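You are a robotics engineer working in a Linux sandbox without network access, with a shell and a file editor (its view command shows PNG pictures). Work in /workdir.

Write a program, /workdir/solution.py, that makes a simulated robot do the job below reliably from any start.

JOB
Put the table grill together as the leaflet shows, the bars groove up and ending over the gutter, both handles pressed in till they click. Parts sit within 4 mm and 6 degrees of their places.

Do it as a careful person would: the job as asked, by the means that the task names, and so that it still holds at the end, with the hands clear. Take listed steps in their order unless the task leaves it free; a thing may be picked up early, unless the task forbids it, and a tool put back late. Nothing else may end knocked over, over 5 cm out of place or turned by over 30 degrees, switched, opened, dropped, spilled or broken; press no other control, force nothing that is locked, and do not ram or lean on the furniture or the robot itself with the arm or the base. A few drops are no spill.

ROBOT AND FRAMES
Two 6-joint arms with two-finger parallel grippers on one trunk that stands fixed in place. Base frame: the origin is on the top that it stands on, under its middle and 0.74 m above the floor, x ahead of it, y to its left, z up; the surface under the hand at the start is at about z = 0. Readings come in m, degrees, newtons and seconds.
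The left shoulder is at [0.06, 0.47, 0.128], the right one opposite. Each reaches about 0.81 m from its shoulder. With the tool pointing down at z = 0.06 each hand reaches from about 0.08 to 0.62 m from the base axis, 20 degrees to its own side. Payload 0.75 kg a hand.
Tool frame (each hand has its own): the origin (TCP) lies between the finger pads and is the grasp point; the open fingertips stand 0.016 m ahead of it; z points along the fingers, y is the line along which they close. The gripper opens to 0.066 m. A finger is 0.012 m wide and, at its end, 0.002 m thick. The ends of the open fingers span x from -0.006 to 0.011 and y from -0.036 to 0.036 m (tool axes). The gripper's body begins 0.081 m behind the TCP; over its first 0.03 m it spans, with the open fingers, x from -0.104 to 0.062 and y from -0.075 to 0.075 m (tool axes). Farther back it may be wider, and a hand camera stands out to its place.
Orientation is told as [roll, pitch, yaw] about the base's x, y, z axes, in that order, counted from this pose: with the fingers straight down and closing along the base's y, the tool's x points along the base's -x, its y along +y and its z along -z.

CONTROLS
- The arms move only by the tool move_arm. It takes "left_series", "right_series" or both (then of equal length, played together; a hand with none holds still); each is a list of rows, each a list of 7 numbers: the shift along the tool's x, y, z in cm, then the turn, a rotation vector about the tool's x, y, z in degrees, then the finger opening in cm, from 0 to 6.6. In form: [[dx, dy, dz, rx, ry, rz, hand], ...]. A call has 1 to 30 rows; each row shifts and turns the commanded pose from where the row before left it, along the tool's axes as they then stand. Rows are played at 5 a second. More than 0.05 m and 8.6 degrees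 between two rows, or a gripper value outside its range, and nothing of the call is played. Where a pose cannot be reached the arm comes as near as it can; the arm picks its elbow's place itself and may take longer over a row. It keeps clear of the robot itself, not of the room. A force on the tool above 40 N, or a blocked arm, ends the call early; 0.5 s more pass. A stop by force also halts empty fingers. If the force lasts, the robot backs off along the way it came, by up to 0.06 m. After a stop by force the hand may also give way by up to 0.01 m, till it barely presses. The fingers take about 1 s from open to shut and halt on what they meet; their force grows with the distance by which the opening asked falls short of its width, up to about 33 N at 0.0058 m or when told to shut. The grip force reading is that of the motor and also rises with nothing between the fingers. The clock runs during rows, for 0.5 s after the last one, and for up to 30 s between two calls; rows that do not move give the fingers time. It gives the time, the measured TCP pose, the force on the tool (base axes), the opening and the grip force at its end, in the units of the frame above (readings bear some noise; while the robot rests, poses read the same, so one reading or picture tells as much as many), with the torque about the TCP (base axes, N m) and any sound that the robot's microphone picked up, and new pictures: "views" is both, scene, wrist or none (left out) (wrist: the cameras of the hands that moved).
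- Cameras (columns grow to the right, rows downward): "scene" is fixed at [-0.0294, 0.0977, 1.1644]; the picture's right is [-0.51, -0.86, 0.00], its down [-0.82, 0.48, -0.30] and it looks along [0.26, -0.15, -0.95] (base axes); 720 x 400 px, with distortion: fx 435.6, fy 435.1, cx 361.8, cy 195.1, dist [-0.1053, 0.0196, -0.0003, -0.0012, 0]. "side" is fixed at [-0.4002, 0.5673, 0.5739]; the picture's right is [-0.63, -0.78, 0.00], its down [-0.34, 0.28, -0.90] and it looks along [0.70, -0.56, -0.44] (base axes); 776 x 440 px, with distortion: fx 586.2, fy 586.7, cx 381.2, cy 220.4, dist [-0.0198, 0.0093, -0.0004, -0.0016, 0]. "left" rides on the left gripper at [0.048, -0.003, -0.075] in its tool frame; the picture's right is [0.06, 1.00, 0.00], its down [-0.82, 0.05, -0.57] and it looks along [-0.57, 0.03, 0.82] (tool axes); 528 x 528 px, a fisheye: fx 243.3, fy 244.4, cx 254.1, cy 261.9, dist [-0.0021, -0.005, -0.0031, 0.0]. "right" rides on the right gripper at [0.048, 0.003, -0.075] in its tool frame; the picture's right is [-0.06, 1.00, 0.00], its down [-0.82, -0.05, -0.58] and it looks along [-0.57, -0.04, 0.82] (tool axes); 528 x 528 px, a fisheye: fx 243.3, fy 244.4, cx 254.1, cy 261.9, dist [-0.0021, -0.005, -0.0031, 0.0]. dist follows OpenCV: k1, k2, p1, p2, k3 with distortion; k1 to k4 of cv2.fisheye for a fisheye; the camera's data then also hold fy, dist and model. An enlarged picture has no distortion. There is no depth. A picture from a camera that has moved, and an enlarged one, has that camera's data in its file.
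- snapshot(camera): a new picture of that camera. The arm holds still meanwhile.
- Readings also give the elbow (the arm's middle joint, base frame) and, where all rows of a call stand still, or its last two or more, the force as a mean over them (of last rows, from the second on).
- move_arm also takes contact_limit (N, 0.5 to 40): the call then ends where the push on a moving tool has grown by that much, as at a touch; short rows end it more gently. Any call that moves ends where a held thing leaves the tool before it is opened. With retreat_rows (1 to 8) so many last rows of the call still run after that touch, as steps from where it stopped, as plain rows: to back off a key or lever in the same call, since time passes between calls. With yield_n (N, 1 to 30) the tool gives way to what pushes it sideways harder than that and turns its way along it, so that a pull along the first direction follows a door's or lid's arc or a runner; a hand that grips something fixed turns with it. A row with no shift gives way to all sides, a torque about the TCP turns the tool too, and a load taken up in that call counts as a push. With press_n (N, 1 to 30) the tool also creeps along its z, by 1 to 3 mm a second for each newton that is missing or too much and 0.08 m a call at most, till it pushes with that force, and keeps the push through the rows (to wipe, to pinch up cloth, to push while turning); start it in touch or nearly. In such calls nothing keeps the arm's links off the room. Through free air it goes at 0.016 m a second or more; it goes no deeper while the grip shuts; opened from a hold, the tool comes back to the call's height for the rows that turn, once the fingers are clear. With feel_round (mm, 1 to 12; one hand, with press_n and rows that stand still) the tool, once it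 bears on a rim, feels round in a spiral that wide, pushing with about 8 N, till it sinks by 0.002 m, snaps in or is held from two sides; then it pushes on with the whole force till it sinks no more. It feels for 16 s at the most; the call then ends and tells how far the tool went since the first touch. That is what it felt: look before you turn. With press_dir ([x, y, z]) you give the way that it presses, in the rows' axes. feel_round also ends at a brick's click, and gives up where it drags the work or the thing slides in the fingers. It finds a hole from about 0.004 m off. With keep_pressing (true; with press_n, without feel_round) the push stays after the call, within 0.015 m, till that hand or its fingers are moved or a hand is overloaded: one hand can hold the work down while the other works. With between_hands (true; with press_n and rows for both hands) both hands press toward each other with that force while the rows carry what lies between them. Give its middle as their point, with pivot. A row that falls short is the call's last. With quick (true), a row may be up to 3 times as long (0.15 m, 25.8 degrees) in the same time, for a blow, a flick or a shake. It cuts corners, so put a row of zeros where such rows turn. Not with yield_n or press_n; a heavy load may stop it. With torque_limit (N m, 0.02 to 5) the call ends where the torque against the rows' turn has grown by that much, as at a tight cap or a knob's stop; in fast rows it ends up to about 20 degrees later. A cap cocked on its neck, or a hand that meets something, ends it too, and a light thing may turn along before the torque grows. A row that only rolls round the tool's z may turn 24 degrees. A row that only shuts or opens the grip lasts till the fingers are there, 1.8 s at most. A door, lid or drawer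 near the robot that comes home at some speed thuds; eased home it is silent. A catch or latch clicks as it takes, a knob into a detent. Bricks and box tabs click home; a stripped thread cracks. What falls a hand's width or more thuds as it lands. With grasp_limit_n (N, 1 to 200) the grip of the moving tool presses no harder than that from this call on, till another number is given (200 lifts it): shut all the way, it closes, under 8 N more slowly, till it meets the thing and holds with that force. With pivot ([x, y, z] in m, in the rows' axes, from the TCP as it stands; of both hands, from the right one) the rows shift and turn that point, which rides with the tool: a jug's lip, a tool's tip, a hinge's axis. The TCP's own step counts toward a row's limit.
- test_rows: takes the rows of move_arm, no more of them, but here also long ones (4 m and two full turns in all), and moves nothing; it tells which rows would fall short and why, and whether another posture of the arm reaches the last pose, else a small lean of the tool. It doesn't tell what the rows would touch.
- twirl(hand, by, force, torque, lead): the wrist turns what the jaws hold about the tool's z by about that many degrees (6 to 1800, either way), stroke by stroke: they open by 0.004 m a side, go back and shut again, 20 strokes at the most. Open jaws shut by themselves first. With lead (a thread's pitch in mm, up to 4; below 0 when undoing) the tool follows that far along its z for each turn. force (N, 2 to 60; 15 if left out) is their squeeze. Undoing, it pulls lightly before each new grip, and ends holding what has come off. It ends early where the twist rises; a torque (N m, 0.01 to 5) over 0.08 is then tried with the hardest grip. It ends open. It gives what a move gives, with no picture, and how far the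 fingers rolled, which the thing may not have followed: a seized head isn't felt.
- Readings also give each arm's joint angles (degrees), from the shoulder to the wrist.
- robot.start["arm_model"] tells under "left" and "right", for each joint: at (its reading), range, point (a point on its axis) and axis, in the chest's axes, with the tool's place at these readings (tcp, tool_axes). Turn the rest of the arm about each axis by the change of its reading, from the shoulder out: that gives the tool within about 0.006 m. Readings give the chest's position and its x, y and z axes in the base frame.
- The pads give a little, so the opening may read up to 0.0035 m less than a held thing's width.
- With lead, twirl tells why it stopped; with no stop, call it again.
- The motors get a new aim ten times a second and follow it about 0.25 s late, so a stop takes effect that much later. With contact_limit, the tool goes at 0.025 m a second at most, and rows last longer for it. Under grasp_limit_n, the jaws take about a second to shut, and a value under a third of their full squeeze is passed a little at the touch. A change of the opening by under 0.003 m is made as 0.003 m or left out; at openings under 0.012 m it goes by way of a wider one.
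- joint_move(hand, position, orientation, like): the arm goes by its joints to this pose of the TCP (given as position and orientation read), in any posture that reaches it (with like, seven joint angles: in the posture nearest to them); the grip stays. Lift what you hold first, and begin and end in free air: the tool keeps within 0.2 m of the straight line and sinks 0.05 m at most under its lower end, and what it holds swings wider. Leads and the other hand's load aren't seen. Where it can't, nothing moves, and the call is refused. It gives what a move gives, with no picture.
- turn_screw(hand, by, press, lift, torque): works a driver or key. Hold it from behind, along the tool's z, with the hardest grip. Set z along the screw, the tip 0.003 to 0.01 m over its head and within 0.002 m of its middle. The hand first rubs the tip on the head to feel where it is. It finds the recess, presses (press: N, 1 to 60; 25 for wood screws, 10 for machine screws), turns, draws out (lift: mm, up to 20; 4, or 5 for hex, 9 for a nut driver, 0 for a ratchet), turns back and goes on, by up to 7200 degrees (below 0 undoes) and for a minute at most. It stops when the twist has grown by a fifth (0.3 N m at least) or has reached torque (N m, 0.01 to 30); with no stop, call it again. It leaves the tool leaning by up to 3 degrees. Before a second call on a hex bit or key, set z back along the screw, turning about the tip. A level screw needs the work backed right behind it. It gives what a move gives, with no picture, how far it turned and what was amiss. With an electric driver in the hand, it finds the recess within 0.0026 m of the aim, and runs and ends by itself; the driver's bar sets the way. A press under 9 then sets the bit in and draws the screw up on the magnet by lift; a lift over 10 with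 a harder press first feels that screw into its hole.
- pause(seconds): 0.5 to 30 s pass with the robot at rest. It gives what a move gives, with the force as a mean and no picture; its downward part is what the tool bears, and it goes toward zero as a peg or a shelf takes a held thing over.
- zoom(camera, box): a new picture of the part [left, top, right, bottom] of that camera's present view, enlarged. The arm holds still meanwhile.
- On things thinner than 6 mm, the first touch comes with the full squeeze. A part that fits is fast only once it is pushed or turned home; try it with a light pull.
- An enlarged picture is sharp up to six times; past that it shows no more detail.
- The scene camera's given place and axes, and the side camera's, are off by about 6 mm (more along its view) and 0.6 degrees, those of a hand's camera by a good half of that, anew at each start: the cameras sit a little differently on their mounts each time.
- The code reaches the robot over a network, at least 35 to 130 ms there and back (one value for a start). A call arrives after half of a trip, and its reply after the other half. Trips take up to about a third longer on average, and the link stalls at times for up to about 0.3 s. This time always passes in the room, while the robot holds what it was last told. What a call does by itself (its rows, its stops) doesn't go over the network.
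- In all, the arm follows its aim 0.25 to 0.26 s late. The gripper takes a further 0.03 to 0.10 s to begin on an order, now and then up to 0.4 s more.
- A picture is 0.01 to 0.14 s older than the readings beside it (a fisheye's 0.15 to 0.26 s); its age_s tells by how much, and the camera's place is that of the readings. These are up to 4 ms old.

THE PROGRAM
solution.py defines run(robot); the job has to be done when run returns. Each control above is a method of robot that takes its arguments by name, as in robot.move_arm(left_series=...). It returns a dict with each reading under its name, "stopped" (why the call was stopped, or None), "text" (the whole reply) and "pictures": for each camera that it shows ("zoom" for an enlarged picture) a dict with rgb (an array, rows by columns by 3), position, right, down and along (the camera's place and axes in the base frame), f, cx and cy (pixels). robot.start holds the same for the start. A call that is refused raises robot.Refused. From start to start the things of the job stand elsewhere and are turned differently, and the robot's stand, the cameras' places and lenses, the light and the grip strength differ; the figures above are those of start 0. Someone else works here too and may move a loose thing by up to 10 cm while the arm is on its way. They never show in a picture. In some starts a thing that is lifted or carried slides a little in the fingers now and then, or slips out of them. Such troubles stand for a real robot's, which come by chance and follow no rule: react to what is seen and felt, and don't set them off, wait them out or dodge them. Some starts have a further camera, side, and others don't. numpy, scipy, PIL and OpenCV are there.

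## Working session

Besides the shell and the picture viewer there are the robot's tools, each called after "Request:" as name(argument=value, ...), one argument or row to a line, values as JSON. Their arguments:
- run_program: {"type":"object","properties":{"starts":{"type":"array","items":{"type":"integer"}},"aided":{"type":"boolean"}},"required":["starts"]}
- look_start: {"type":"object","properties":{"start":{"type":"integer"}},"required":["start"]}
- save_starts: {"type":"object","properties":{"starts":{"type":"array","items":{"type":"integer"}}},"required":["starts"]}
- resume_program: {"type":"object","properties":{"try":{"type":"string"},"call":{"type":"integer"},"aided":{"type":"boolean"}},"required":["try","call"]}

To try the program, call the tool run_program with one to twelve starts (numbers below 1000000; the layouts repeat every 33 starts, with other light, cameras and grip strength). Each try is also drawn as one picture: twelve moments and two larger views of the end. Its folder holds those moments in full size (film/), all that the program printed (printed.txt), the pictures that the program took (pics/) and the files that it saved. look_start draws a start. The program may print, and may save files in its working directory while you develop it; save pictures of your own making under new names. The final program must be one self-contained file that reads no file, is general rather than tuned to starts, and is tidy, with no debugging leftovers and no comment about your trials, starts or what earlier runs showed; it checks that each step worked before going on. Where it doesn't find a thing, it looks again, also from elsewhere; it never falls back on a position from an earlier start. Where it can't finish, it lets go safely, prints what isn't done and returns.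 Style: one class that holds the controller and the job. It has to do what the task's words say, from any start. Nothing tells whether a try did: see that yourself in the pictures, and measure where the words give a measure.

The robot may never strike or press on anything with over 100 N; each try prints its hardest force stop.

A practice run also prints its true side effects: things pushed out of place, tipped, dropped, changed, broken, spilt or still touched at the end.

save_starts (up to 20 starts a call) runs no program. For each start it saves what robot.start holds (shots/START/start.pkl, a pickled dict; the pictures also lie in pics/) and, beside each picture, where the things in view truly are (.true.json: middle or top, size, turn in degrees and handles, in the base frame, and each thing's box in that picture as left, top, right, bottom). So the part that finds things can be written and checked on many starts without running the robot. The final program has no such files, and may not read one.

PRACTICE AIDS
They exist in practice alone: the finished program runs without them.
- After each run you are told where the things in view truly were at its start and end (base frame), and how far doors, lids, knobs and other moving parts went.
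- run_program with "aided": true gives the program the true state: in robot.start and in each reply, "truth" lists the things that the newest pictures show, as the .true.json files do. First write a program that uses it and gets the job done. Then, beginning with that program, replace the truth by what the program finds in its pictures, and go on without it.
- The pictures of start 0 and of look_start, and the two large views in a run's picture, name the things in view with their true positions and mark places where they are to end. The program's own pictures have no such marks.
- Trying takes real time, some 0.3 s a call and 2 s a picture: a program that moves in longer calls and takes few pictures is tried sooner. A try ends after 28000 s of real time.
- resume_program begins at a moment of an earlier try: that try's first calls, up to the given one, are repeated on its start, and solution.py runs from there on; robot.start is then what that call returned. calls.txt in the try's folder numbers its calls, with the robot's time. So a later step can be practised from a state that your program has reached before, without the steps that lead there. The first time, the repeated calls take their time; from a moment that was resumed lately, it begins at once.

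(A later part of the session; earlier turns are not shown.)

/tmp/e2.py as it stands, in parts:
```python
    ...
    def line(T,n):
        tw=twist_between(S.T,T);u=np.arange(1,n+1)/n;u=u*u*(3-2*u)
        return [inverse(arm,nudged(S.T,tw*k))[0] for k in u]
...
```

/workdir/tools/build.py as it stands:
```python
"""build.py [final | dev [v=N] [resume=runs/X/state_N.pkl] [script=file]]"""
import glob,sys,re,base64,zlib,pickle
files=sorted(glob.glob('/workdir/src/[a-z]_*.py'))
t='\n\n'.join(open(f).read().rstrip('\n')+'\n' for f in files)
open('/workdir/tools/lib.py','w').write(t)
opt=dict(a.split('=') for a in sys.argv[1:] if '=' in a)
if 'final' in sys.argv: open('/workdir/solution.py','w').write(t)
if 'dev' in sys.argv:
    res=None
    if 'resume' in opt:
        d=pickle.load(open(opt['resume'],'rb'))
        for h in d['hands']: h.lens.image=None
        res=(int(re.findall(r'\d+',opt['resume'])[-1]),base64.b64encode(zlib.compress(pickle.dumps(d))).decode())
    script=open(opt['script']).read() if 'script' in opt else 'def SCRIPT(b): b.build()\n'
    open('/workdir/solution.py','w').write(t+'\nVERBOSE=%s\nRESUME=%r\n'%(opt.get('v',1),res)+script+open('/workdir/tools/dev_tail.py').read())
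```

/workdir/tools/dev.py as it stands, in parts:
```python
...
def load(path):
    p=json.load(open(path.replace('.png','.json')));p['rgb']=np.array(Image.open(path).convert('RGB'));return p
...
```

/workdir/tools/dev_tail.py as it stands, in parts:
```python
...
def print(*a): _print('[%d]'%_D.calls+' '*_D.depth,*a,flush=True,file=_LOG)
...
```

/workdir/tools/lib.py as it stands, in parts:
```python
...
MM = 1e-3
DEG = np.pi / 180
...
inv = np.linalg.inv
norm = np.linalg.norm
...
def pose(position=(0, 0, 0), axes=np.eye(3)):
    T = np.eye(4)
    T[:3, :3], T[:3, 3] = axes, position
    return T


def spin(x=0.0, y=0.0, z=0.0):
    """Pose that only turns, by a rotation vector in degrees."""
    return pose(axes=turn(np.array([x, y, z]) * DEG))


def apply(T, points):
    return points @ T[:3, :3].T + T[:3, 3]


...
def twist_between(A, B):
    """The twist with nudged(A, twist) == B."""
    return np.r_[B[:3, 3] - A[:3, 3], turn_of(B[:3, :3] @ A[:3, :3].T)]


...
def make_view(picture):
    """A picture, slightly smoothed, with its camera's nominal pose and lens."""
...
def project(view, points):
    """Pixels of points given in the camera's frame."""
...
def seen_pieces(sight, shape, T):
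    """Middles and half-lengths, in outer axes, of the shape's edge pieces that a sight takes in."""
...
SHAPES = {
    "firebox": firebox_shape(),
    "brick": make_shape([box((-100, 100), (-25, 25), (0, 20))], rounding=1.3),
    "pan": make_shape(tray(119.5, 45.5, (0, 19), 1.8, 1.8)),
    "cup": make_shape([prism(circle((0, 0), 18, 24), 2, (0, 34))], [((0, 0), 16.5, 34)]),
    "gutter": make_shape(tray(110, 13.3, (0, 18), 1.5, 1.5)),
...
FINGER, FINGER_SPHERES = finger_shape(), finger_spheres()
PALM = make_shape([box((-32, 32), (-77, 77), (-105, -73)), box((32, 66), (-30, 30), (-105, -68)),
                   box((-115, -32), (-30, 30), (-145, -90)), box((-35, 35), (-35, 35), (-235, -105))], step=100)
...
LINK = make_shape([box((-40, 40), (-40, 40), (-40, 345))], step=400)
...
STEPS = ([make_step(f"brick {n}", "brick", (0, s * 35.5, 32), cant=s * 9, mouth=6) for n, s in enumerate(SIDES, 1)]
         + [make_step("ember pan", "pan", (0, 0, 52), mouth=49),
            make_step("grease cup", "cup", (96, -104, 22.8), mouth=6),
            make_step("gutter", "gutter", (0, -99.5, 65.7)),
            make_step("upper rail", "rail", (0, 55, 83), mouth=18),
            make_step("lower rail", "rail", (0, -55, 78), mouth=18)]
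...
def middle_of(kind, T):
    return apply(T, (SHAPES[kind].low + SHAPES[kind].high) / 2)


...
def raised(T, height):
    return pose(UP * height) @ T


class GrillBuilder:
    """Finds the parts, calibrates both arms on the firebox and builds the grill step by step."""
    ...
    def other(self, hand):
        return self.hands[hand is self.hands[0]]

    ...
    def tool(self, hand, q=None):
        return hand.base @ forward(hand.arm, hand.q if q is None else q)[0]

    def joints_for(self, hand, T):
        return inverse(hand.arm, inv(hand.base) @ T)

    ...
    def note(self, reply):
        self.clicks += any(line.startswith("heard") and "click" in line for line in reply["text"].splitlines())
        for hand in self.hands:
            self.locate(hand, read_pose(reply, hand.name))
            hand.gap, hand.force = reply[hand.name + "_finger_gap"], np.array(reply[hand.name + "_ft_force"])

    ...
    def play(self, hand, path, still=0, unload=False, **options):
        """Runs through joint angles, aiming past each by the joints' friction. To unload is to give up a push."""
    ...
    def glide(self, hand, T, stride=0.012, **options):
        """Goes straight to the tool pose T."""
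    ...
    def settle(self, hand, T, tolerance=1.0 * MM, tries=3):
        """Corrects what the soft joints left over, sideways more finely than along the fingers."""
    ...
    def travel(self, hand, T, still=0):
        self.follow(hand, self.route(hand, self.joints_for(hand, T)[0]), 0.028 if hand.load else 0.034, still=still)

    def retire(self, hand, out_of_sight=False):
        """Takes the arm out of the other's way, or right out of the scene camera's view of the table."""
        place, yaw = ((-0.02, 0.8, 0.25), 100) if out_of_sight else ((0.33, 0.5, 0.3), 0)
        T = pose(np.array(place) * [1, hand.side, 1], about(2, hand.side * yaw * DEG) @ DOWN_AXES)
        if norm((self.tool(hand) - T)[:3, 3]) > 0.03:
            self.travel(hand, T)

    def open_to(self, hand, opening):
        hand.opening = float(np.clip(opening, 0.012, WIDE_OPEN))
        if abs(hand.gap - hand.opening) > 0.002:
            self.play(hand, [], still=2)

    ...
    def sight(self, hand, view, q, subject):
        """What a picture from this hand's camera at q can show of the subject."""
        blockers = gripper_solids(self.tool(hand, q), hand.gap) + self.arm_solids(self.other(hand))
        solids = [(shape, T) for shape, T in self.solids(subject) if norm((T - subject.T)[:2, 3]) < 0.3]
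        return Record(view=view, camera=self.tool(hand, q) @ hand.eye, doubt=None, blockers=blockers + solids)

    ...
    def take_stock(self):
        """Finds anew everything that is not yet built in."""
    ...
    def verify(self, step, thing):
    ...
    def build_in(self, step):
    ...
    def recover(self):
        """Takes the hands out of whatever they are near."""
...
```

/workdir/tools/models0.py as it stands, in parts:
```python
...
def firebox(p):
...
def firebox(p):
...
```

View /tmp/h2_a.png

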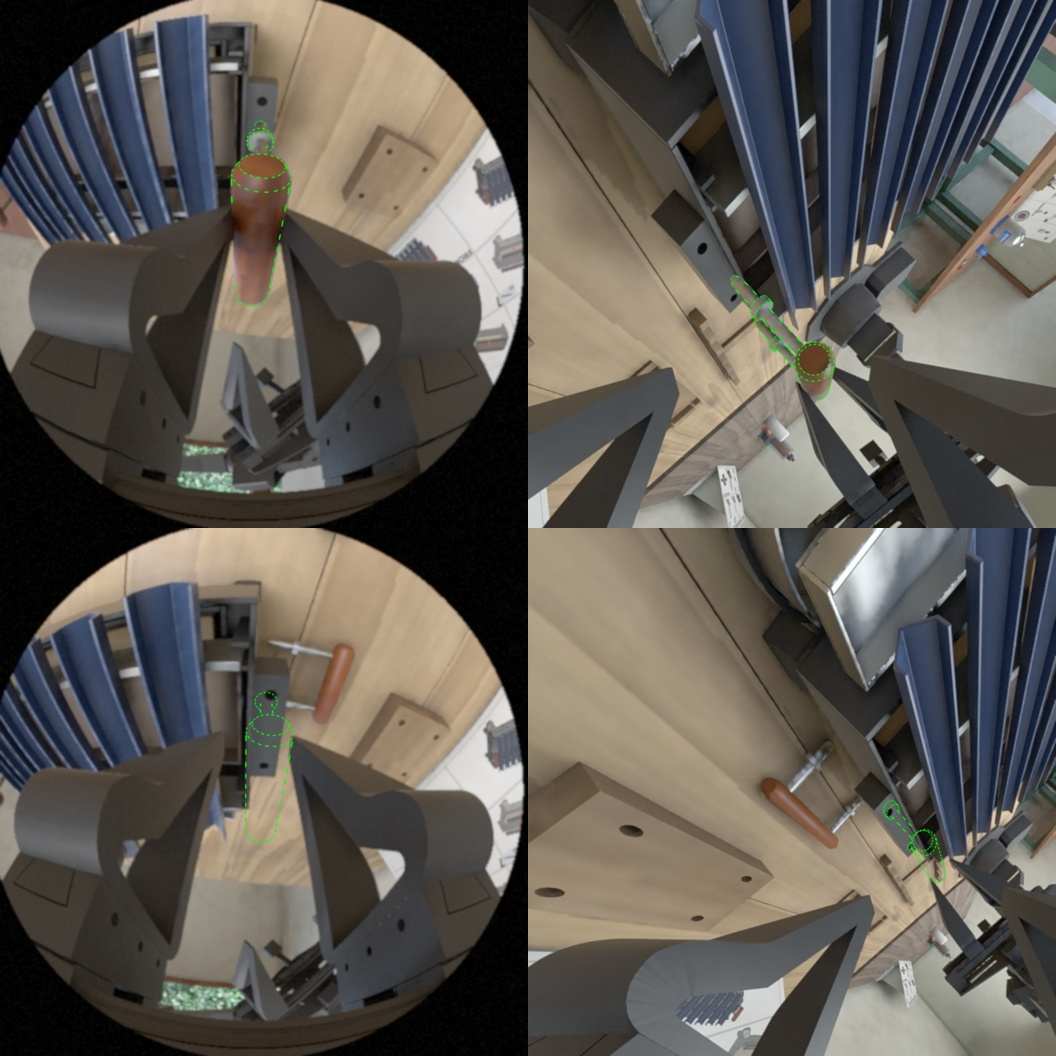

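```bash
cd /workdir && cat > /tmp/s_press.py <<'E'
def SCRIPT(b):
    def tr():
        r=b.robot.snapshot(camera='scene');print([(t['name'][:12],t['centre'],t['tilt']) for t in r['truth'] if 'handle' in t['name'] or 'firebox' in t['name']])
    GrillBuilder.press_home=lambda *a:None
    for step in STEPS[-2:]:
        for _ in range(3):
            try:
                b.build_in(step);break
            except Trouble as t:
                b.recover()
                if isinstance(t,Lost): b.take_stock()
        else: return
        th=b.placed[step.name]
        opts=[]
        for h in b.hands:
            for z in (90,-90):
                T=th.T@pose([0,0,9.2*MM+16*MM])@spin(x=180)@spin(z=z)
                opts.append((b.joints_for(h,T)[1],h,T))
        s,h,T=max(opts,key=lambda o:o[0]);print(h.name,s/DEG)
        b.retire(b.other(h));b.open_to(h,0.03);tr()
        b.travel(h,raised(T,0.04));b.glide(h,raised(T,0.008));b.settle(h,raised(T,0.008))
        A=b.firebox.T[:3,:3].T
        def show(tag,r):
            t=twist_between(T,b.tool(h));print(tag,A@t[:3]*1000,A@t[3:]/DEG,A@h.force,r['stopped'])
        b.glide(h,raised(T,-0.001),0.003);show('touch',{'stopped':0});b.clicks=0
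        for f in (8,14,20,25,30,30):
            r=b.play(h,[],still=8,press_n=f);show('press %d'%f,r)
            if b.clicks: break
        tr()
        if not b.clicks:
            for k in range(6):
                r=b.robot.move_arm(**{h.name+'_series':[[0,0,0.15,0,0,0,3.0],[0,0,0,0,0,0,3.0],[0,0,0,0,0,0,3.0]]});b.note(r);show('push',r)
                if b.clicks or r['stopped']: break
        tr()
        r=b.play(h,[],still=6,press_n=1);show('ease',r)
        b.glide(h,raised(T,0.05));tr()
        b.verify(step,th)
E
python3 tools/build.py dev v=3 resume=runs/022_start0/state_0350.pkl script=/tmp/s_press.py
```

```text
(no output)
```

Request:
resume_program(
  try="022_start0",
  call=350,
  aided=true,
)

```text
start 0: the program ran to its end; ended at 889 s after 136 calls; force stops 0; side effects: gr handle is still touched; picture: runs/026_start0/film.png
truly, at the start (base frame, m): grill firebox middle [0.232, -0.052, 0.051], turned 10.0 degrees; fire brick middle [0.289, -0.236, 0.01], turned -3.0 degrees; fire brick middle [0.167, -0.317, 0.01], turned 0.0 degrees; ember pan middle [0.338, -0.515, 0.01], turned -50.0 degrees; grease cup middle [0.438, -0.044, 0.017], turned 95.0 degrees; grease gutter middle [0.557, -0.311, 0.009], turned -108.0 degrees; notched rail middle [0.46, 0.25, 0.02], turned -90.0 degrees; notched rail middle [0.546, 0.283, 0.015], turned -74.0 degrees; grooved grill bar middle [0.438, 0.437, 0.009], turned -89.0 degrees; grooved grill bar middle [0.315, 0.307, 0.019], turned -90.0 degrees; grooved grill bar middle [0.315, 0.269, 0.019], turned -90.0 degrees; grooved grill bar middle [0.315, 0.231, 0.019], turned -90.0 degrees; grooved grill bar middle [0.315, 0.193, 0.019], turned -90.0 degrees; grooved grill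 bar middle [0.315, 0.155, 0.019], turned -90.0 degrees; wooden grill handle middle [0.522, 0.06, 0.007], turned 81.0 degrees; wooden grill handle middle [0.584, -0.125, 0.011], turned -119.0 degrees
truly, at the end (base frame, m): grill firebox middle [0.232, -0.052, 0.051], turned 10.0 degrees; fire brick middle [0.235, -0.064, 0.042], turned 10.0 degrees; fire brick middle [0.221, 0.007, 0.042], turned -170.0 degrees; ember pan middle [0.226, -0.031, 0.062], turned 10.0 degrees; grease cup middle [0.34, -0.117, 0.039], turned 103.0 degrees; grease gutter middle [0.246, -0.127, 0.075], turned -170.0 degrees; notched rail middle [0.237, -0.083, 0.093], turned 10.0 degrees; notched rail middle [0.218, 0.024, 0.098], turned -170.0 degrees; grooved grill bar middle [0.438, 0.437, 0.009], turned -89.0 degrees; grooved grill bar middle [0.315, 0.307, 0.019], turned -90.0 degrees; grooved grill bar middle [0.315, 0.269, 0.019], turned -90.0 degrees; grooved grill bar middle [0.315, 0.231, 0.019], turned -90.0 degrees; grooved grill bar middle [0.315, 0.193, 0.019], turned -90.0 degrees; grooved grill bar middle [0.315, 0.155, 0.019], turned -90.0 degrees; wooden grill handle middle [0.522, 0.06, 0.007], turned 81.0 degrees; wooden grill handle middle [0.098, -0.051, 0.166], turned -173.0 degrees
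```

```bash
cd /workdir; cut -c1-190 runs/026_start0/dev.txt | head -120
```

```text
[350] pick handle 1
[357]    fit refit/handle n=2 sup 0.65/0.62/0.65 firm 0.52 cnt 82 d [ 0.4 -1.9 -0.9] [ 6.5 -3.1  2.5] truth-fit [ 5.9 51.3  3.7]  others [0.42, 0.29, 0.33, 0.39, 0.39, 0.62, 0.51, 0.58, 0.37
[357]  plan_pick handle handle 1 left cost 4.1 at [-12.   -8.7   5. ] z [ 0.   0.9 -0.5]
[361]    fit reach_for/handle n=1 sup 0.53/0.53 firm 0.29 cnt 47 d [-1.8  1.2 -1.3] [-0.3  0.2 -0.6] truth-fit [ 8.  50.   4.9]  others 
[363]  TROUBLE the hand is held back ['settle']
[363] recover 
[364] pick handle 1
[373]    fit refit/handle n=2 sup 0.74/0.72/0.75 firm 0.67 cnt 170 d [-0.8  0.3  0.8] [ 8.9 -4.8  0.2] truth-fit [-1.5 -2.8  0.7]  others [0.73, 0.32, 0.37, 0.21, 0.4, 0.28, 0.39, 0.53, 0.41
[373]  plan_pick handle handle 1 right cost 10.1 at [-14.7  11.1  -0. ] z [ 0.3 -0.9  0. ]
[378]    fit reach_for/handle n=1 sup 0.60/0.60 firm 0.52 cnt 68 d [-0.5  0.1  0. ] [-0.  -0.4 -0.2] truth-fit [-1.1 -2.8  0.6]  others 
[380]  TROUBLE the hand is held back ['settle']
[380] recover 
[381] pick handle 1
[388]    fit refit/handle n=2 sup 0.76/0.73/0.75 firm 0.67 cnt 106 d [0.1 0.4 0. ] [0.7 2.6 0.4] truth-fit [-1.1 -3.2  0.9]  others [0.74, 0.76]
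[388]  plan_pick handle handle 1 right cost 9.9 at [-14.7  11.1  -0. ] z [ 0.3 -0.9  0. ]
[392]    fit reach_for/handle n=1 sup 0.56/0.56 firm 0.45 cnt 64 d [-0.2 -0.3  0.9] [ 0.2 -0.3  0.2] truth-fit [-0.7 -3.  -0.2]  others 
[395]  close_on right handle gap 17.4
[396] hand_over right 
[403]    fit weigh_up/handle n=2 sup 0.74/0.70/0.76 firm 0.70 cnt 144 d [-2.3  0.   0.1] [-1.1  0.3  0.5] truth-fit [-1.2 -1.4 -0. ]  others [0.74, 0.74]
[407]    fit reach_for/handle n=1 sup 0.80/0.78 firm 0.60 cnt 60 d [ 0.9  0.3 -0.1] [-0.2  0.  -0.4] truth-fit [-1.  -0.8 -0.8]  others 
[412]  close_on left handle gap 17.4
[415] install left handle 1
[421]    fit weigh_up/handle n=2 sup 0.78/0.75/0.77 firm 0.76 cnt 151 d [ 0.8 -1.   1.7] [ 0.2  0.3 -0. ] truth-fit [-0.9 -2.2 -0.2]  others [0.78, 0.78]
[423]    u want [-0. -0. 29.] at [-2.3  0.1 30.4] [-0.3  0.   0.1] F [ 1.  -4.8  0.4]
[424]     want [-0.3  0.  26.7] at [-2.4  1.8 26.7] [-0.1  0.1 -0.3] F [ 0.2 -1.   0.2]
[425]     want [-0.4  0.3 24.4] at [-0.2  1.9 24. ] [ 0.3  0.1 -0. ] F [ 0.2  3.5 -0.4]
[426]     want [-0.   0.3 22.7] at [ 0.5 -0.8 22.9] [-0.2  0.   0.2] F [-0.4  0.6 -0.8]
[427]     want [-0.  -0.  15.9] at [ 1.2 -1.  21.5] [-0.3  0.3  0.1] F [ 1.5 -1.5  9.6]
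[427]  sink left 21.5
[428]    u want [-0.2  0.1 30.5] at [ 2.2  1.  25.9] [ 0.4 -0.1  0.3] F [-0.2 -0.3 -2.1]
[429]     want [ 0.2  0.2 25. ] at [-1.2 -0.1 26. ] [-0.  -0.2  0.1] F [ 0.9 -2.2  0.2]
[430]     want [-0.3  0.1 25.1] at [-1.3  1.  26.3] [ 0.1 -0.1 -0.3] F [-1.1 -0.4 -0.8]
[431]     want [-0.3  0.2 24.3] at [-1.6 -1.  26.4] [-0.5  0.2 -0.1] F [ 0.3 -4.1 -0.2]
[432]     want [-0.2  0.1 19.4] at [-1.  -1.  22.4] [-0.6  0.2 -0.4] F [ 0.3 -0.   0.6]
[433]     want [-0.2  0.1 15.4] at [-0.7 -1.1 21.9] [-0.8  0.4 -0.1] F [ 0.7 -1.7 11.1]
[433]  sink left 21.9
[434]    u want [ 0.2  0.3 30.9] at [ 0.9  1.5 26.4] [0.5 0.  0.1] F [ 0.   3.2 -1.5]
[435]     want [ 0.3  0.5 25.6] at [ 1.3 -0.7 26.3] [-0.1 -0.2  0.2] F [-0.1 -0.8  1.2]
[436]     want [ 0.4  0.2 25.4] at [ 1.1 -0.1 24.3] [-0.1 -0.1 -0.1] F [ 1.  -1.9  2.7]
[437]     want [ 0.4  0.2 23.5] at [ 0.9 -0.3 24.2] [-0.2 -0.1  0. ] F [ 0.5 -1.8  1.2]
[438]     want [ 0.2  0.3 17.2] at [ 0.  -0.  21.9] [-0.4  0.5 -0.1] F [ 1.7 -0.2  8.9]
[438]  sink left 21.9
[439]    u want [-0.3 -0.2 30.9] at [ 0.8  0.5 29.1] [0.4 0.1 0. ] F [ 0.2  3.9 -1.4]
[440]     want [-0.1 -0.1 28. ] at [-0.6 -0.5 28.2] [ 0.1 -0.3 -0.1] F [ 0.7 -3.8 -0.1]
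[441]     want [-0.3 -0.2 26.2] at [-0.6 -0.5 24.4] [-0.1 -0.3 -0.1] F [ 0.9 -3.8  0.6]
[442]     want [-0.4 -0.2 23.5] at [-1.6  0.3 23.4] [-0.1  0.1 -0.5] F [ 0.2 -4.3  0.7]
[443]     want [-0.3 -0.2 16.4] at [-0.9 -0.2 21.6] [-0.5  0.9 -0.2] F [ 0.6 -1.  10.2]
[443]  sink left 21.6
[444]    u want [-0.9 -0.9 30.6] at [ 0.   0.5 29.2] [ 0.   0.3 -0.1] F [-0.8  3.5 -1. ]
[445]     want [-0.7 -0.7 27.8] at [-0.4 -0.9 28.1] [ 0.  -0.2  0. ] F [-0.7  3.5 -1. ]
[446]     want [-0.8 -0.9 25.9] at [-0.7 -1.6 26. ] [ 0.1 -0.2  0.1] F [-0.4  0.5  0.7]
[447]     want [-0.9 -1.  24.4] at [-1.9 -1.8 24.4] [-0.1  0.1 -0. ] F [-0.1 -3.5 -0.1]
[448]     want [-0.9 -0.9 17.4] at [-2.  -1.1 21.8] [-0.7  0.1 -0.4] F [-0.5 -3.   2.9]
[449]     want [-0.9 -0.9 14.8] at [-1.8 -1.  21.7] [-0.8  0.3  0. ] F [-0.  -0.8  9.2]
[449]  sink left 21.7
[450]    u want [-0.7 -0.2 30.7] at [ 0.   1.3 27.7] [ 0.4 -0.1  0. ] F [ 0.3  4.  -0.6]
[451]     want [-0.6  0.  26.8] at [-0.2 -1.  27.7] [-0.2 -0.1 -0. ] F [-0.6  2.2 -0.6]
[452]     want [-0.6 -0.3 26. ] at [ 0.  -1.8 26.8] [-0.5 -0.2  0.2] F [ 0.6 -1.7  1.3]
[453]     want [-0.6 -0.4 24.6] at [ 0.1 -0.9 25.2] [-0.2 -0.1  0.1] F [ 0.1  0.3 -0.3]
[454]     want [-0.7 -0.2 18.2] at [ 0.4 -1.  21.7] [-0.4  0.4  0.2] F [ 1.3 -0.9  9.9]
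[454]  sink left 21.7
[455]    u want [-0.2 -0.7 30.7] at [ 0.8  0.3 27.9] [0.3 0.  0.2] F [ 0.2  3.9 -1.9]
[456]     want [-0.  -0.5 27.1] at [-0.1 -0.4 29. ] [ 0.  -0.1  0. ] F [-0.4  4.  -1.7]
[457]     want [-0.2 -0.7 26.2] at [-0.1 -2.5 28.4] [-0.6 -0.2 -0. ] F [ 0.4 -0.6  0.4]
[458]     want [-0.2 -1.  24.9] at [-0.5 -1.6 25.1] [-0.5 -0.3 -0.1] F [ 0.2 -0.7  0.1]
[459]     want [-0.2 -0.7 18.1] at [ 0.3 -2.2 21.8] [-0.7  0.6  0.1] F [ 1.9 -0.9  8.3]
[459]  sink left 21.8
[460]    u want [ 0.8 -0.4 30.8] at [ 0.9  0.4 26.6] [ 0.3 -0.1  0. ] F [ 0.   1.8 -1.8]
[461]     want [ 0.8 -0.3 25.7] at [ 0.7  0.5 26.8] [ 0.3 -0.1 -0.1] F [ 0.  -1.5 -0.9]
[462]     want [ 0.8 -0.3 25.9] at [ 0.5 -2.2 25.2] [-0.6 -0.  -0.2] F [ 0.8 -3.4 -0.1]
[463]     want [ 0.7 -0.7 24.4] at [ 0.1 -1.2 24.9] [-0.4 -0.1 -0.2] F [ 0.6 -3.9  0.4]
[464]     want [ 0.8 -0.4 17.9] at [ 0.3 -1.6 21.8] [-0.5  0.1 -0.3] F [ 1.  -0.5  2.6]
[465]     want [ 0.8 -0.4 14.8] at [ 0.8 -1.2 21.6] [-0.9  0.6  0. ] F [ 1.3 -1.1 11.2]
[465]  sink left 21.6
[466]    u want [ 0.5  0.3 30.6] at [ 0.4  1.8 26.9] [ 0.6 -0.1 -0.1] F [-0.4  3.9 -1.7]
[467]     want [ 0.5  0.5 26. ] at [-0.4  0.  26.1] [ 0.   0.1 -0.3] F [ 0.8 -1.1 -0.3]
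[468]     want [ 0.4  0.3 25.3] at [ 0.9 -0.1 24. ] [ 0.  -0.2 -0.2] F [ 0.4 -4.   1.5]
[469]     want [ 0.6  0.3 23.1] at [ 0.5 -0.1 22.3] [ 0.  -0.2 -0.1] F [ 1.2 -3.6  1.5]
[470]     want [ 0.5  0.3 15.3] at [-1.   0.6 21.7] [-0.6  0.4  0. ] F [2.1 0.3 7.9]
[470]  sink left 21.7
[471]    u want [-0.9  0.4 30.7] at [-1.7  1.4 28. ] [0.2 0.2 0.1] F [ 0.4  4.1 -1.4]
[472]     want [-1.   0.6 27.1] at [-1.4 -0.3 28.8] [-0.3 -0.2 -0. ] F [-0.4  1.7 -0.2]
[473]     want [-1.   0.3 26.1] at [-1.1 -0.4 26.6] [-0.4 -0.2 -0.2] F [ 0.1 -1.5  1.4]
[474]     want [-0.9  0.3 24.5] at [-2.2  0.1 25.3] [-0.1  0.1 -0.2] F [-0.   1.1  0.3]
[475]     want [-0.9  0.4 18.3] at [-1.8  0.2 21.5] [-0.1  0.3 -0.3] F [ 1.5 -0.5  8.3]
[475]  sink left 21.5
[476]    u want [ 0.4 -0.1 30.5] at [-1.7  1.4 28.9] [ 0.5  0.3 -0.1] F [ 0.4  0.7 -2.4]
[477]     want [ 0.1  0.1 27.7] at [ 0.6 -0.6 27.8] [-0.  -0.4  0. ] F [ 0.6 -3.6  0.1]
[478]     want [ 0.4 -0.2 25.8] at [ 0.8 -0.9 26.8] [-0.3 -0.5 -0.2] F [ 0.3 -4.6 -0.1]
[479]     want [ 0.5 -0.2 24.4] at [ 0.8 -1.  25.9] [-0.3  0.2  0.1] F [ 0.4 -4.1 -0.5]
[480]     want [ 0.4 -0.1 18.9] at [ 0.9  0.8 21.5] [0.  0.3 0.1] F [-0.3  2.4  6.2]
[480]  sink left 21.5
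[481]    u want [ 0.7  0.4 30.5] at [ 1.1  2.2 26.9] [0.7 0.3 0.2] F [ 0.   1.3 -2.5]
[482]     want [ 0.7  0.7 26. ] at [ 2.3 -0.4 26.1] [-0.1 -0.1  0.2] F [ 0.3 -3.2 -0.1]
[483]     want [ 0.9  0.3 25.3] at [ 1.  -0.4 24.7] [-0.2 -0.2  0.1] F [ 0.4 -4.6  0.8]
[484]     want [ 0.7  0.3 23.8] at [ 0.4  1.7 25. ] [ 0.3  0.  -0.2] F [ 0.4  0.3 -0.4]
[485]     want [ 0.7  0.4 18. ] at [ 0.  -1.2 21.9] [-0.7  0.3 -0. ] F [ 1.5 -1.4 10.3]
[485]  sink left 21.9
[485]  TROUBLE the handle does not go down ['install', 'lower']
[485] recover 
[486] END sim 889 real 275
```

```bash
cd /workdir && python3 - <<'E'
import cv2,numpy as np
a=cv2.imread('runs/026_start0/o0421_weigh_up_handle.jpg');b=cv2.imread('runs/026_start0/film.png')[600:1000]
b=cv2.resize(b,(1056,330))
cv2.imwrite('/tmp/h2_b.png',np.vstack([a,b]))
E
```

```text
(no output)
```

View /tmp/h2_b.png

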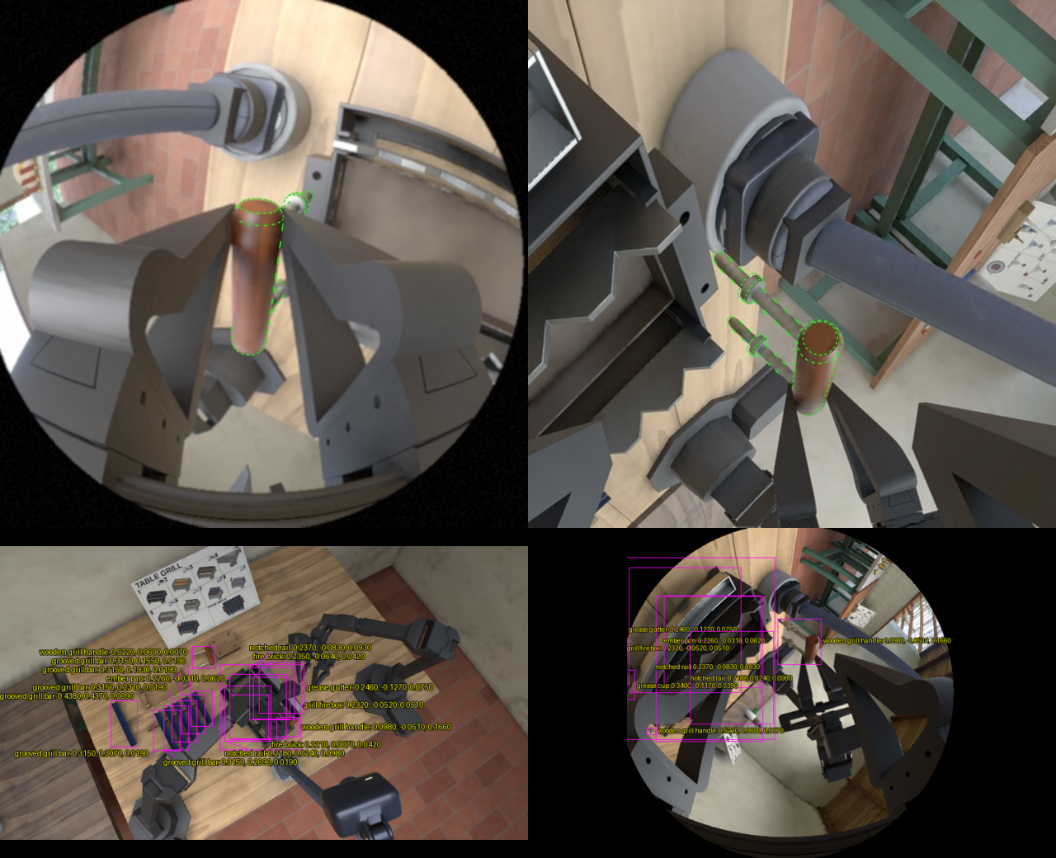

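```bash
cd /workdir && cat > /tmp/chk.py <<'E'
import sys,pickle;sys.path.insert(0,'tools')
from lib import *
np.set_printoptions(precision=1,suppress=True,linewidth=200)
for run in('024','026'):
    dump,pics,start=pickle.load(open(f'runs/{run}_start0/dump.pkl','rb'))
    for d in dump:
        if d['kind']=='handle' and d['who'] in('weigh_up','verify') and d['tries']==48:
            T=d['out'];m=middle_of('handle',T)
            t=min([t for t in d['truth'] if 'handle' in t['name']],key=lambda t:norm(np.array(t['centre'])-m))
            print(run,d['call'],d['who'],m*1000,'x yaw %.1f xz %.1f tilt %.1f'%(np.degrees(np.arctan2(T[1,0],T[0,0])),np.degrees(np.arcsin(T[2,0])),np.degrees(np.arccos(T[2,2]))),t['centre'],t['yaw'],t['tilt'],t['foot_top_z'])
    for d in dump:
        if d['who']=='anchor' and (410<d['call']<422 and run=='026'):
            tw=twist_between(d['T'],d['out']);print(d['call'],d['hand'][0],'%.2f %d'%(d['support'],d['count']),tw[:3]*1000,tw[3:]/DEG,np.sqrt(np.diag(d['cov']))[:3]*1000,'yaw %.2f'%np.degrees(np.arctan2(d['T'][1,0],d['T'][0,0])),d['T'][:3,3]*1000)
E
python3 tools/build.py; OMP_NUM_THREADS=1 python3 /tmp/chk.py
```

```text
024 736 weigh_up [306.7 106.8 358.1] x yaw -5.1 xz 8.2 tilt 47.7 [0.305, 0.105, 0.358] 94.0 48 [0.321, 0.395]
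024 757 weigh_up [ 98.9 -48.2 145.7] x yaw 99.8 xz 0.3 tilt 0.3 [0.098, -0.05, 0.146] -170.0 1 [0.11, 0.182]
024 778 verify [ 96.9 -50.3 104.9] x yaw 98.9 xz 0.0 tilt 0.6 [0.096, -0.052, 0.105] -171.0 0 [0.069, 0.141]
024 800 weigh_up [ 304.6 -138.6  353.5] x yaw 150.2 xz -29.6 tilt 52.2 [0.303, -0.14, 0.354] -147.0 52 [0.306, 0.401]
024 814 weigh_up [266.7   0.9 306.6] x yaw 158.9 xz -21.8 tilt 46.3 [0.265, -0.001, 0.307] -130.0 47 [0.262, 0.352]
024 832 weigh_up [362.3  -9.5 151.6] x yaw 99.5 xz -0.3 tilt 1.1 [0.361, -0.011, 0.152] -171.0 1 [0.115, 0.188]
024 886 verify [359.9  -8.6 103.2] x yaw 100.0 xz -3.3 tilt 3.4 [0.393, -0.003, 0.007] -176.0 85 [-0.005, 0.02]
026 403 weigh_up [397.5 -23.6 363.9] x yaw 171.7 xz -46.1 tilt 46.9 [0.396, -0.025, 0.364] -106.0 47 [0.309, 0.418]
026 421 weigh_up [101.9 -54.8 150.2] x yaw 99.4 xz -0.1 tilt 0.2 [0.101, -0.057, 0.15] -171.0 0 [0.114, 0.186]
419 right 0.82 110 [ 0.1  0.  -0.2] [-0.   0.   0.1] [1.3 1.2 0.7] yaw 9.55 [228.6 -27.6  -0. ]
421 left 0.77 94 [ 0.2 -0.1  0. ] [ 0.  -0.  -0.1] [0.9 0.9 0.5] yaw 9.63 [228.7 -27.5  -0. ]
```

```bash
cd /workdir && python3 - <<'E'
import cv2,numpy as np
a=cv2.imread('runs/026_start0/o0357_refit_handle.jpg');b=cv2.imread('runs/026_start0/o0373_refit_handle.jpg')
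cv2.imwrite('/tmp/h2_c.png',np.vstack([a[:,:1056],b[:,:1056]]))
E
grep -n "refit/handle" runs/026_start0/dev.txt | cut -c130-400
```

```text
]  others [0.42, 0.29, 0.33, 0.39, 0.39, 0.62, 0.51, 0.58, 0.37, 0.24, 0.31, 0.34, 0.56, 0.65, 0.5, 0.59]
7]  others [0.73, 0.32, 0.37, 0.21, 0.4, 0.28, 0.39, 0.53, 0.41, 0.74, 0.3, 0.36, 0.19, 0.44, 0.28, 0.42, 0.52, 0.41]
thers [0.74, 0.76]
```

View /tmp/h2_c.png

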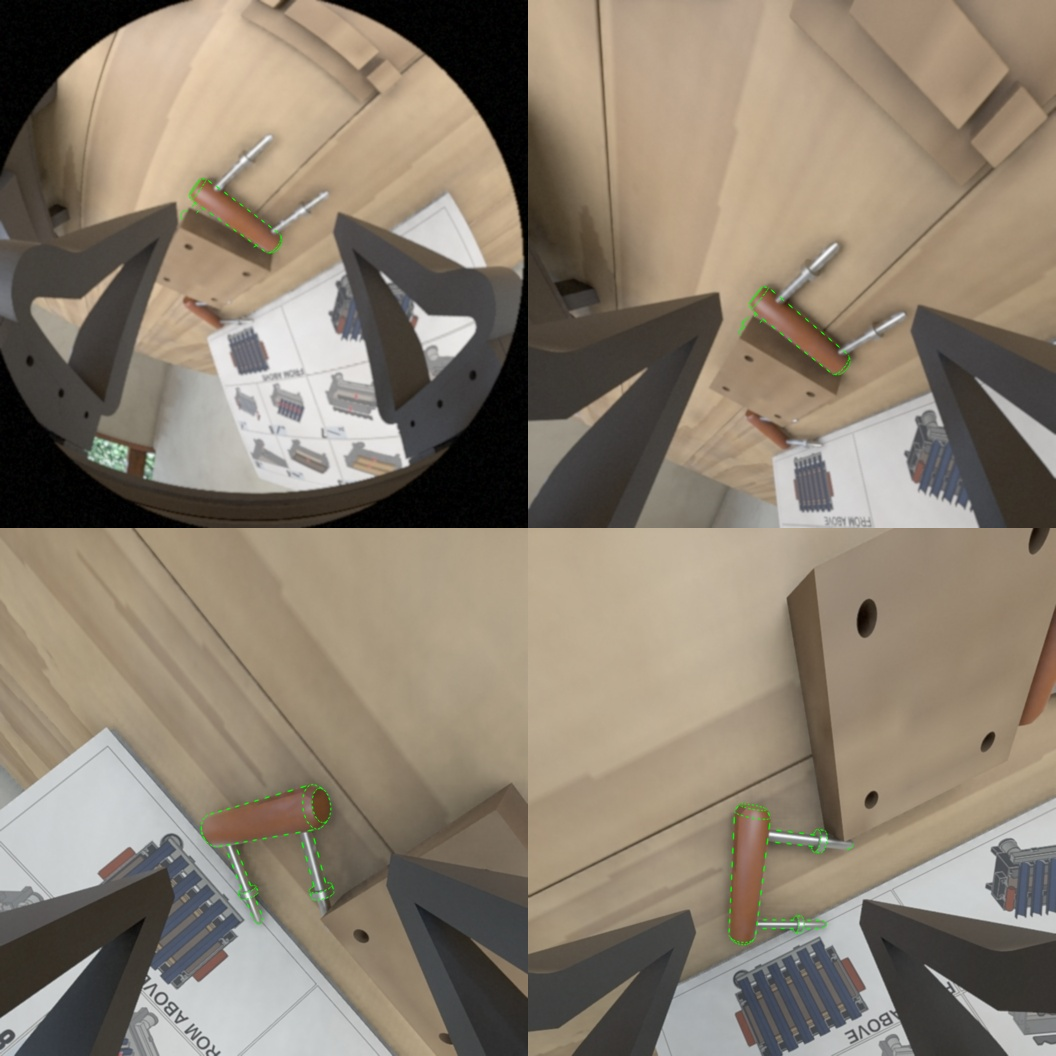

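```bash
cd /workdir && cat > tools/redo.py <<'E'
"""Offline access to a run's dump: load(run) -> list of fit records with .sights rebuilt."""
import sys,pickle;sys.path.insert(0,'/workdir/tools')
from lib import *
import lib
np.set_printoptions(precision=1,suppress=True,linewidth=200)
NAMES=dict(SHAPES,FINGER=FINGER,PALM=PALM,LINK=LINK)
class Dump:
    def __init__(s,run):
        import glob
        s.fits,s.pics,s.start=pickle.load(open(glob.glob(f'/workdir/runs/{run}*/dump.pkl')[0],'rb'));s.cache={}
    def view(s,n):
        if n not in s.cache:
            p=dict(s.pics[n]);p['rgb']=cv2.imdecode(p['rgb'],1)[...,::-1];s.cache[n]=make_view(p)
        return s.cache[n]
    def sights(s,d):
        return [Record(view=s.view(n),camera=c,doubt=u,blockers=[(NAMES[a],b) for a,b in bl]) for n,c,u,bl in d['sights']]
def draw(sight,shape,T,im=None,col=(0,255,0)):
    v=sight.view
    if im is None: im=np.ascontiguousarray((255*np.clip((v.image-16)/255.,0,1)**.65).astype(np.uint8))
    mid,half=seen_pieces(sight,shape,T);M=inv(sight.camera)
    for p,q in zip(project(v,apply(M,mid-.4*half)),project(v,apply(M,mid+.4*half))):
        cv2.line(im,tuple(np.round(p*16).astype(int)),tuple(np.round(q*16).astype(int)),col,1,cv2.LINE_AA,4)
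    return im
E
cat > /tmp/chk.py <<'E'
import sys;sys.path.insert(0,'tools')
from redo import *
D=Dump('026')
for d in D.fits:
    if d['who']=='refit' and d['call']==357 or (d['who'] in('refit','<listcomp>') and 353<d['call']<=357):
        print(d['call'],len(d['sights']),d['T'][:3,3]*1000,'z',d['T'][:3,2],'->',d['out'][:3,3]*1000,np.round(d['out'][:3,2],2),'%.2f %d'%(d['support'],d['count']))
d=[d for d in D.fits if d['who']=='refit'][0]
print([(a,b[:3,3]*1000) for a,b in d['sights'][0][3]])
E
OMP_NUM_THREADS=1 python3 /tmp/chk.py
```

```text
354 1 [509.1  37.5  29.9] z [-0.1 -0.9  0.3] -> [513.8  36.3  31.9] [-0.2 -1.   0.2] 0.42 72
354 1 [493.7  39.2  62.3] z [0. 0. 1.] -> [498.   37.5  57.5] [ 0.1 -0.1  1. ] 0.29 57
354 1 [501.8  38.3  45.3] z [-0.1 -0.7  0.7] -> [510.4  40.6  43.9] [-0.2 -0.7  0.7] 0.33 70
354 1 [501.8  38.3  45.3] z [0.1 0.7 0.7] -> [505.4  44.7  45.2] [0.1 0.7 0.7] 0.39 33
354 1 [510.5  37.3  26.9] z [0.1 0.9 0.4] -> [512.1  42.8  30.4] [0.2 0.9 0.4] 0.39 36
354 1 [518.7  36.4   9.7] z [0.2 1.  0.1] -> [518.7  35.2   9.1] [0.1 1.  0.1] 0.62 40
354 1 [518.9  36.4   9.2] z [-0.2 -0.9 -0.3] -> [518.9  35.6   9.7] [-0.1 -1.  -0.2] 0.51 77
354 1 [518.9  36.4   9.2] z [ 0.2  0.9 -0.3] -> [518.5  35.5   9.5] [ 0.1  1.  -0.2] 0.58 42
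357 2 [509.1  37.5  29.9] z [-0.1 -0.9  0.3] -> [516.9  32.1  26.6] [-0.1 -1.   0.1] 0.37 156
357 2 [493.7  39.2  62.3] z [0. 0. 1.] -> [497.9  35.5  66.9] [ 0.1 -0.   1. ] 0.24 109
357 2 [501.8  38.3  45.3] z [-0.1 -0.7  0.7] -> [506.4  36.9  48.5] [-0.2 -0.8  0.6] 0.31 135
357 2 [501.8  38.3  45.3] z [0.1 0.7 0.7] -> [506.2  39.9  36.5] [0.1 0.7 0.7] 0.34 63
357 2 [510.5  37.3  26.9] z [0.1 0.9 0.4] -> [519.5  39.2  13.6] [0.3 0.9 0.3] 0.56 89
357 2 [518.7  36.4   9.7] z [0.2 1.  0.1] -> [519.   34.6   8.8] [0.1 1.  0.2] 0.65 82
357 2 [518.9  36.4   9.2] z [-0.2 -0.9 -0.3] -> [519.   34.4   8.6] [-0.1 -1.  -0.1] 0.50 157
357 2 [518.9  36.4   9.2] z [ 0.2  0.9 -0.3] -> [519.   34.4   8.5] [ 0.1  1.  -0.2] 0.59 93
[('FINGER', array([532.8, 114.9,  83.2])), ('FINGER', array([476.4,  81.4,  88.9])), ('PALM', array([504.6,  98.2,  86.1])), ('FINGER', array([ 328.2, -494.2,  300.3])), ('FINGER', array([ 328.2, -509.9,  299.8])), ('PALM', array([ 328.2, -502.1,  300.1])), ('LINK', array([  60.1, -470.1,  127.9])), ('LINK', array([  39. , -467.4,  433. ])), ('leaflet', array([628.1, -47.4,   0. ])), ('firebox', array([228.8, -27.4,  -0. ])), ('pan', array([226.3, -29.1,  51.7])), ('bar', array([318.1, 235.6,   0.4])), ('bar', array([318.2, 197.1,   0.4])), ('bar', array([318.3, 158.6,   0.2])), ('handle', array([ 573.5, -145.8,    7.7])), ('brick', array([220.9,   8.8,  31.3])), ('brick', array([235.1, -61.8,  31.4])), ('cup', array([ 340.4, -114.3,   22.9])), ('rail', array([219.4,  26.2,  83.3])), ('rail', array([237.7, -80.4,  78.1])), ('block', array([529.4, -37.5,  -0.1])), ('rail rack', array([485.6, 252.3,   1. ])), ('bar rack', array([314.6, 253.2,  -0.8]))]
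```

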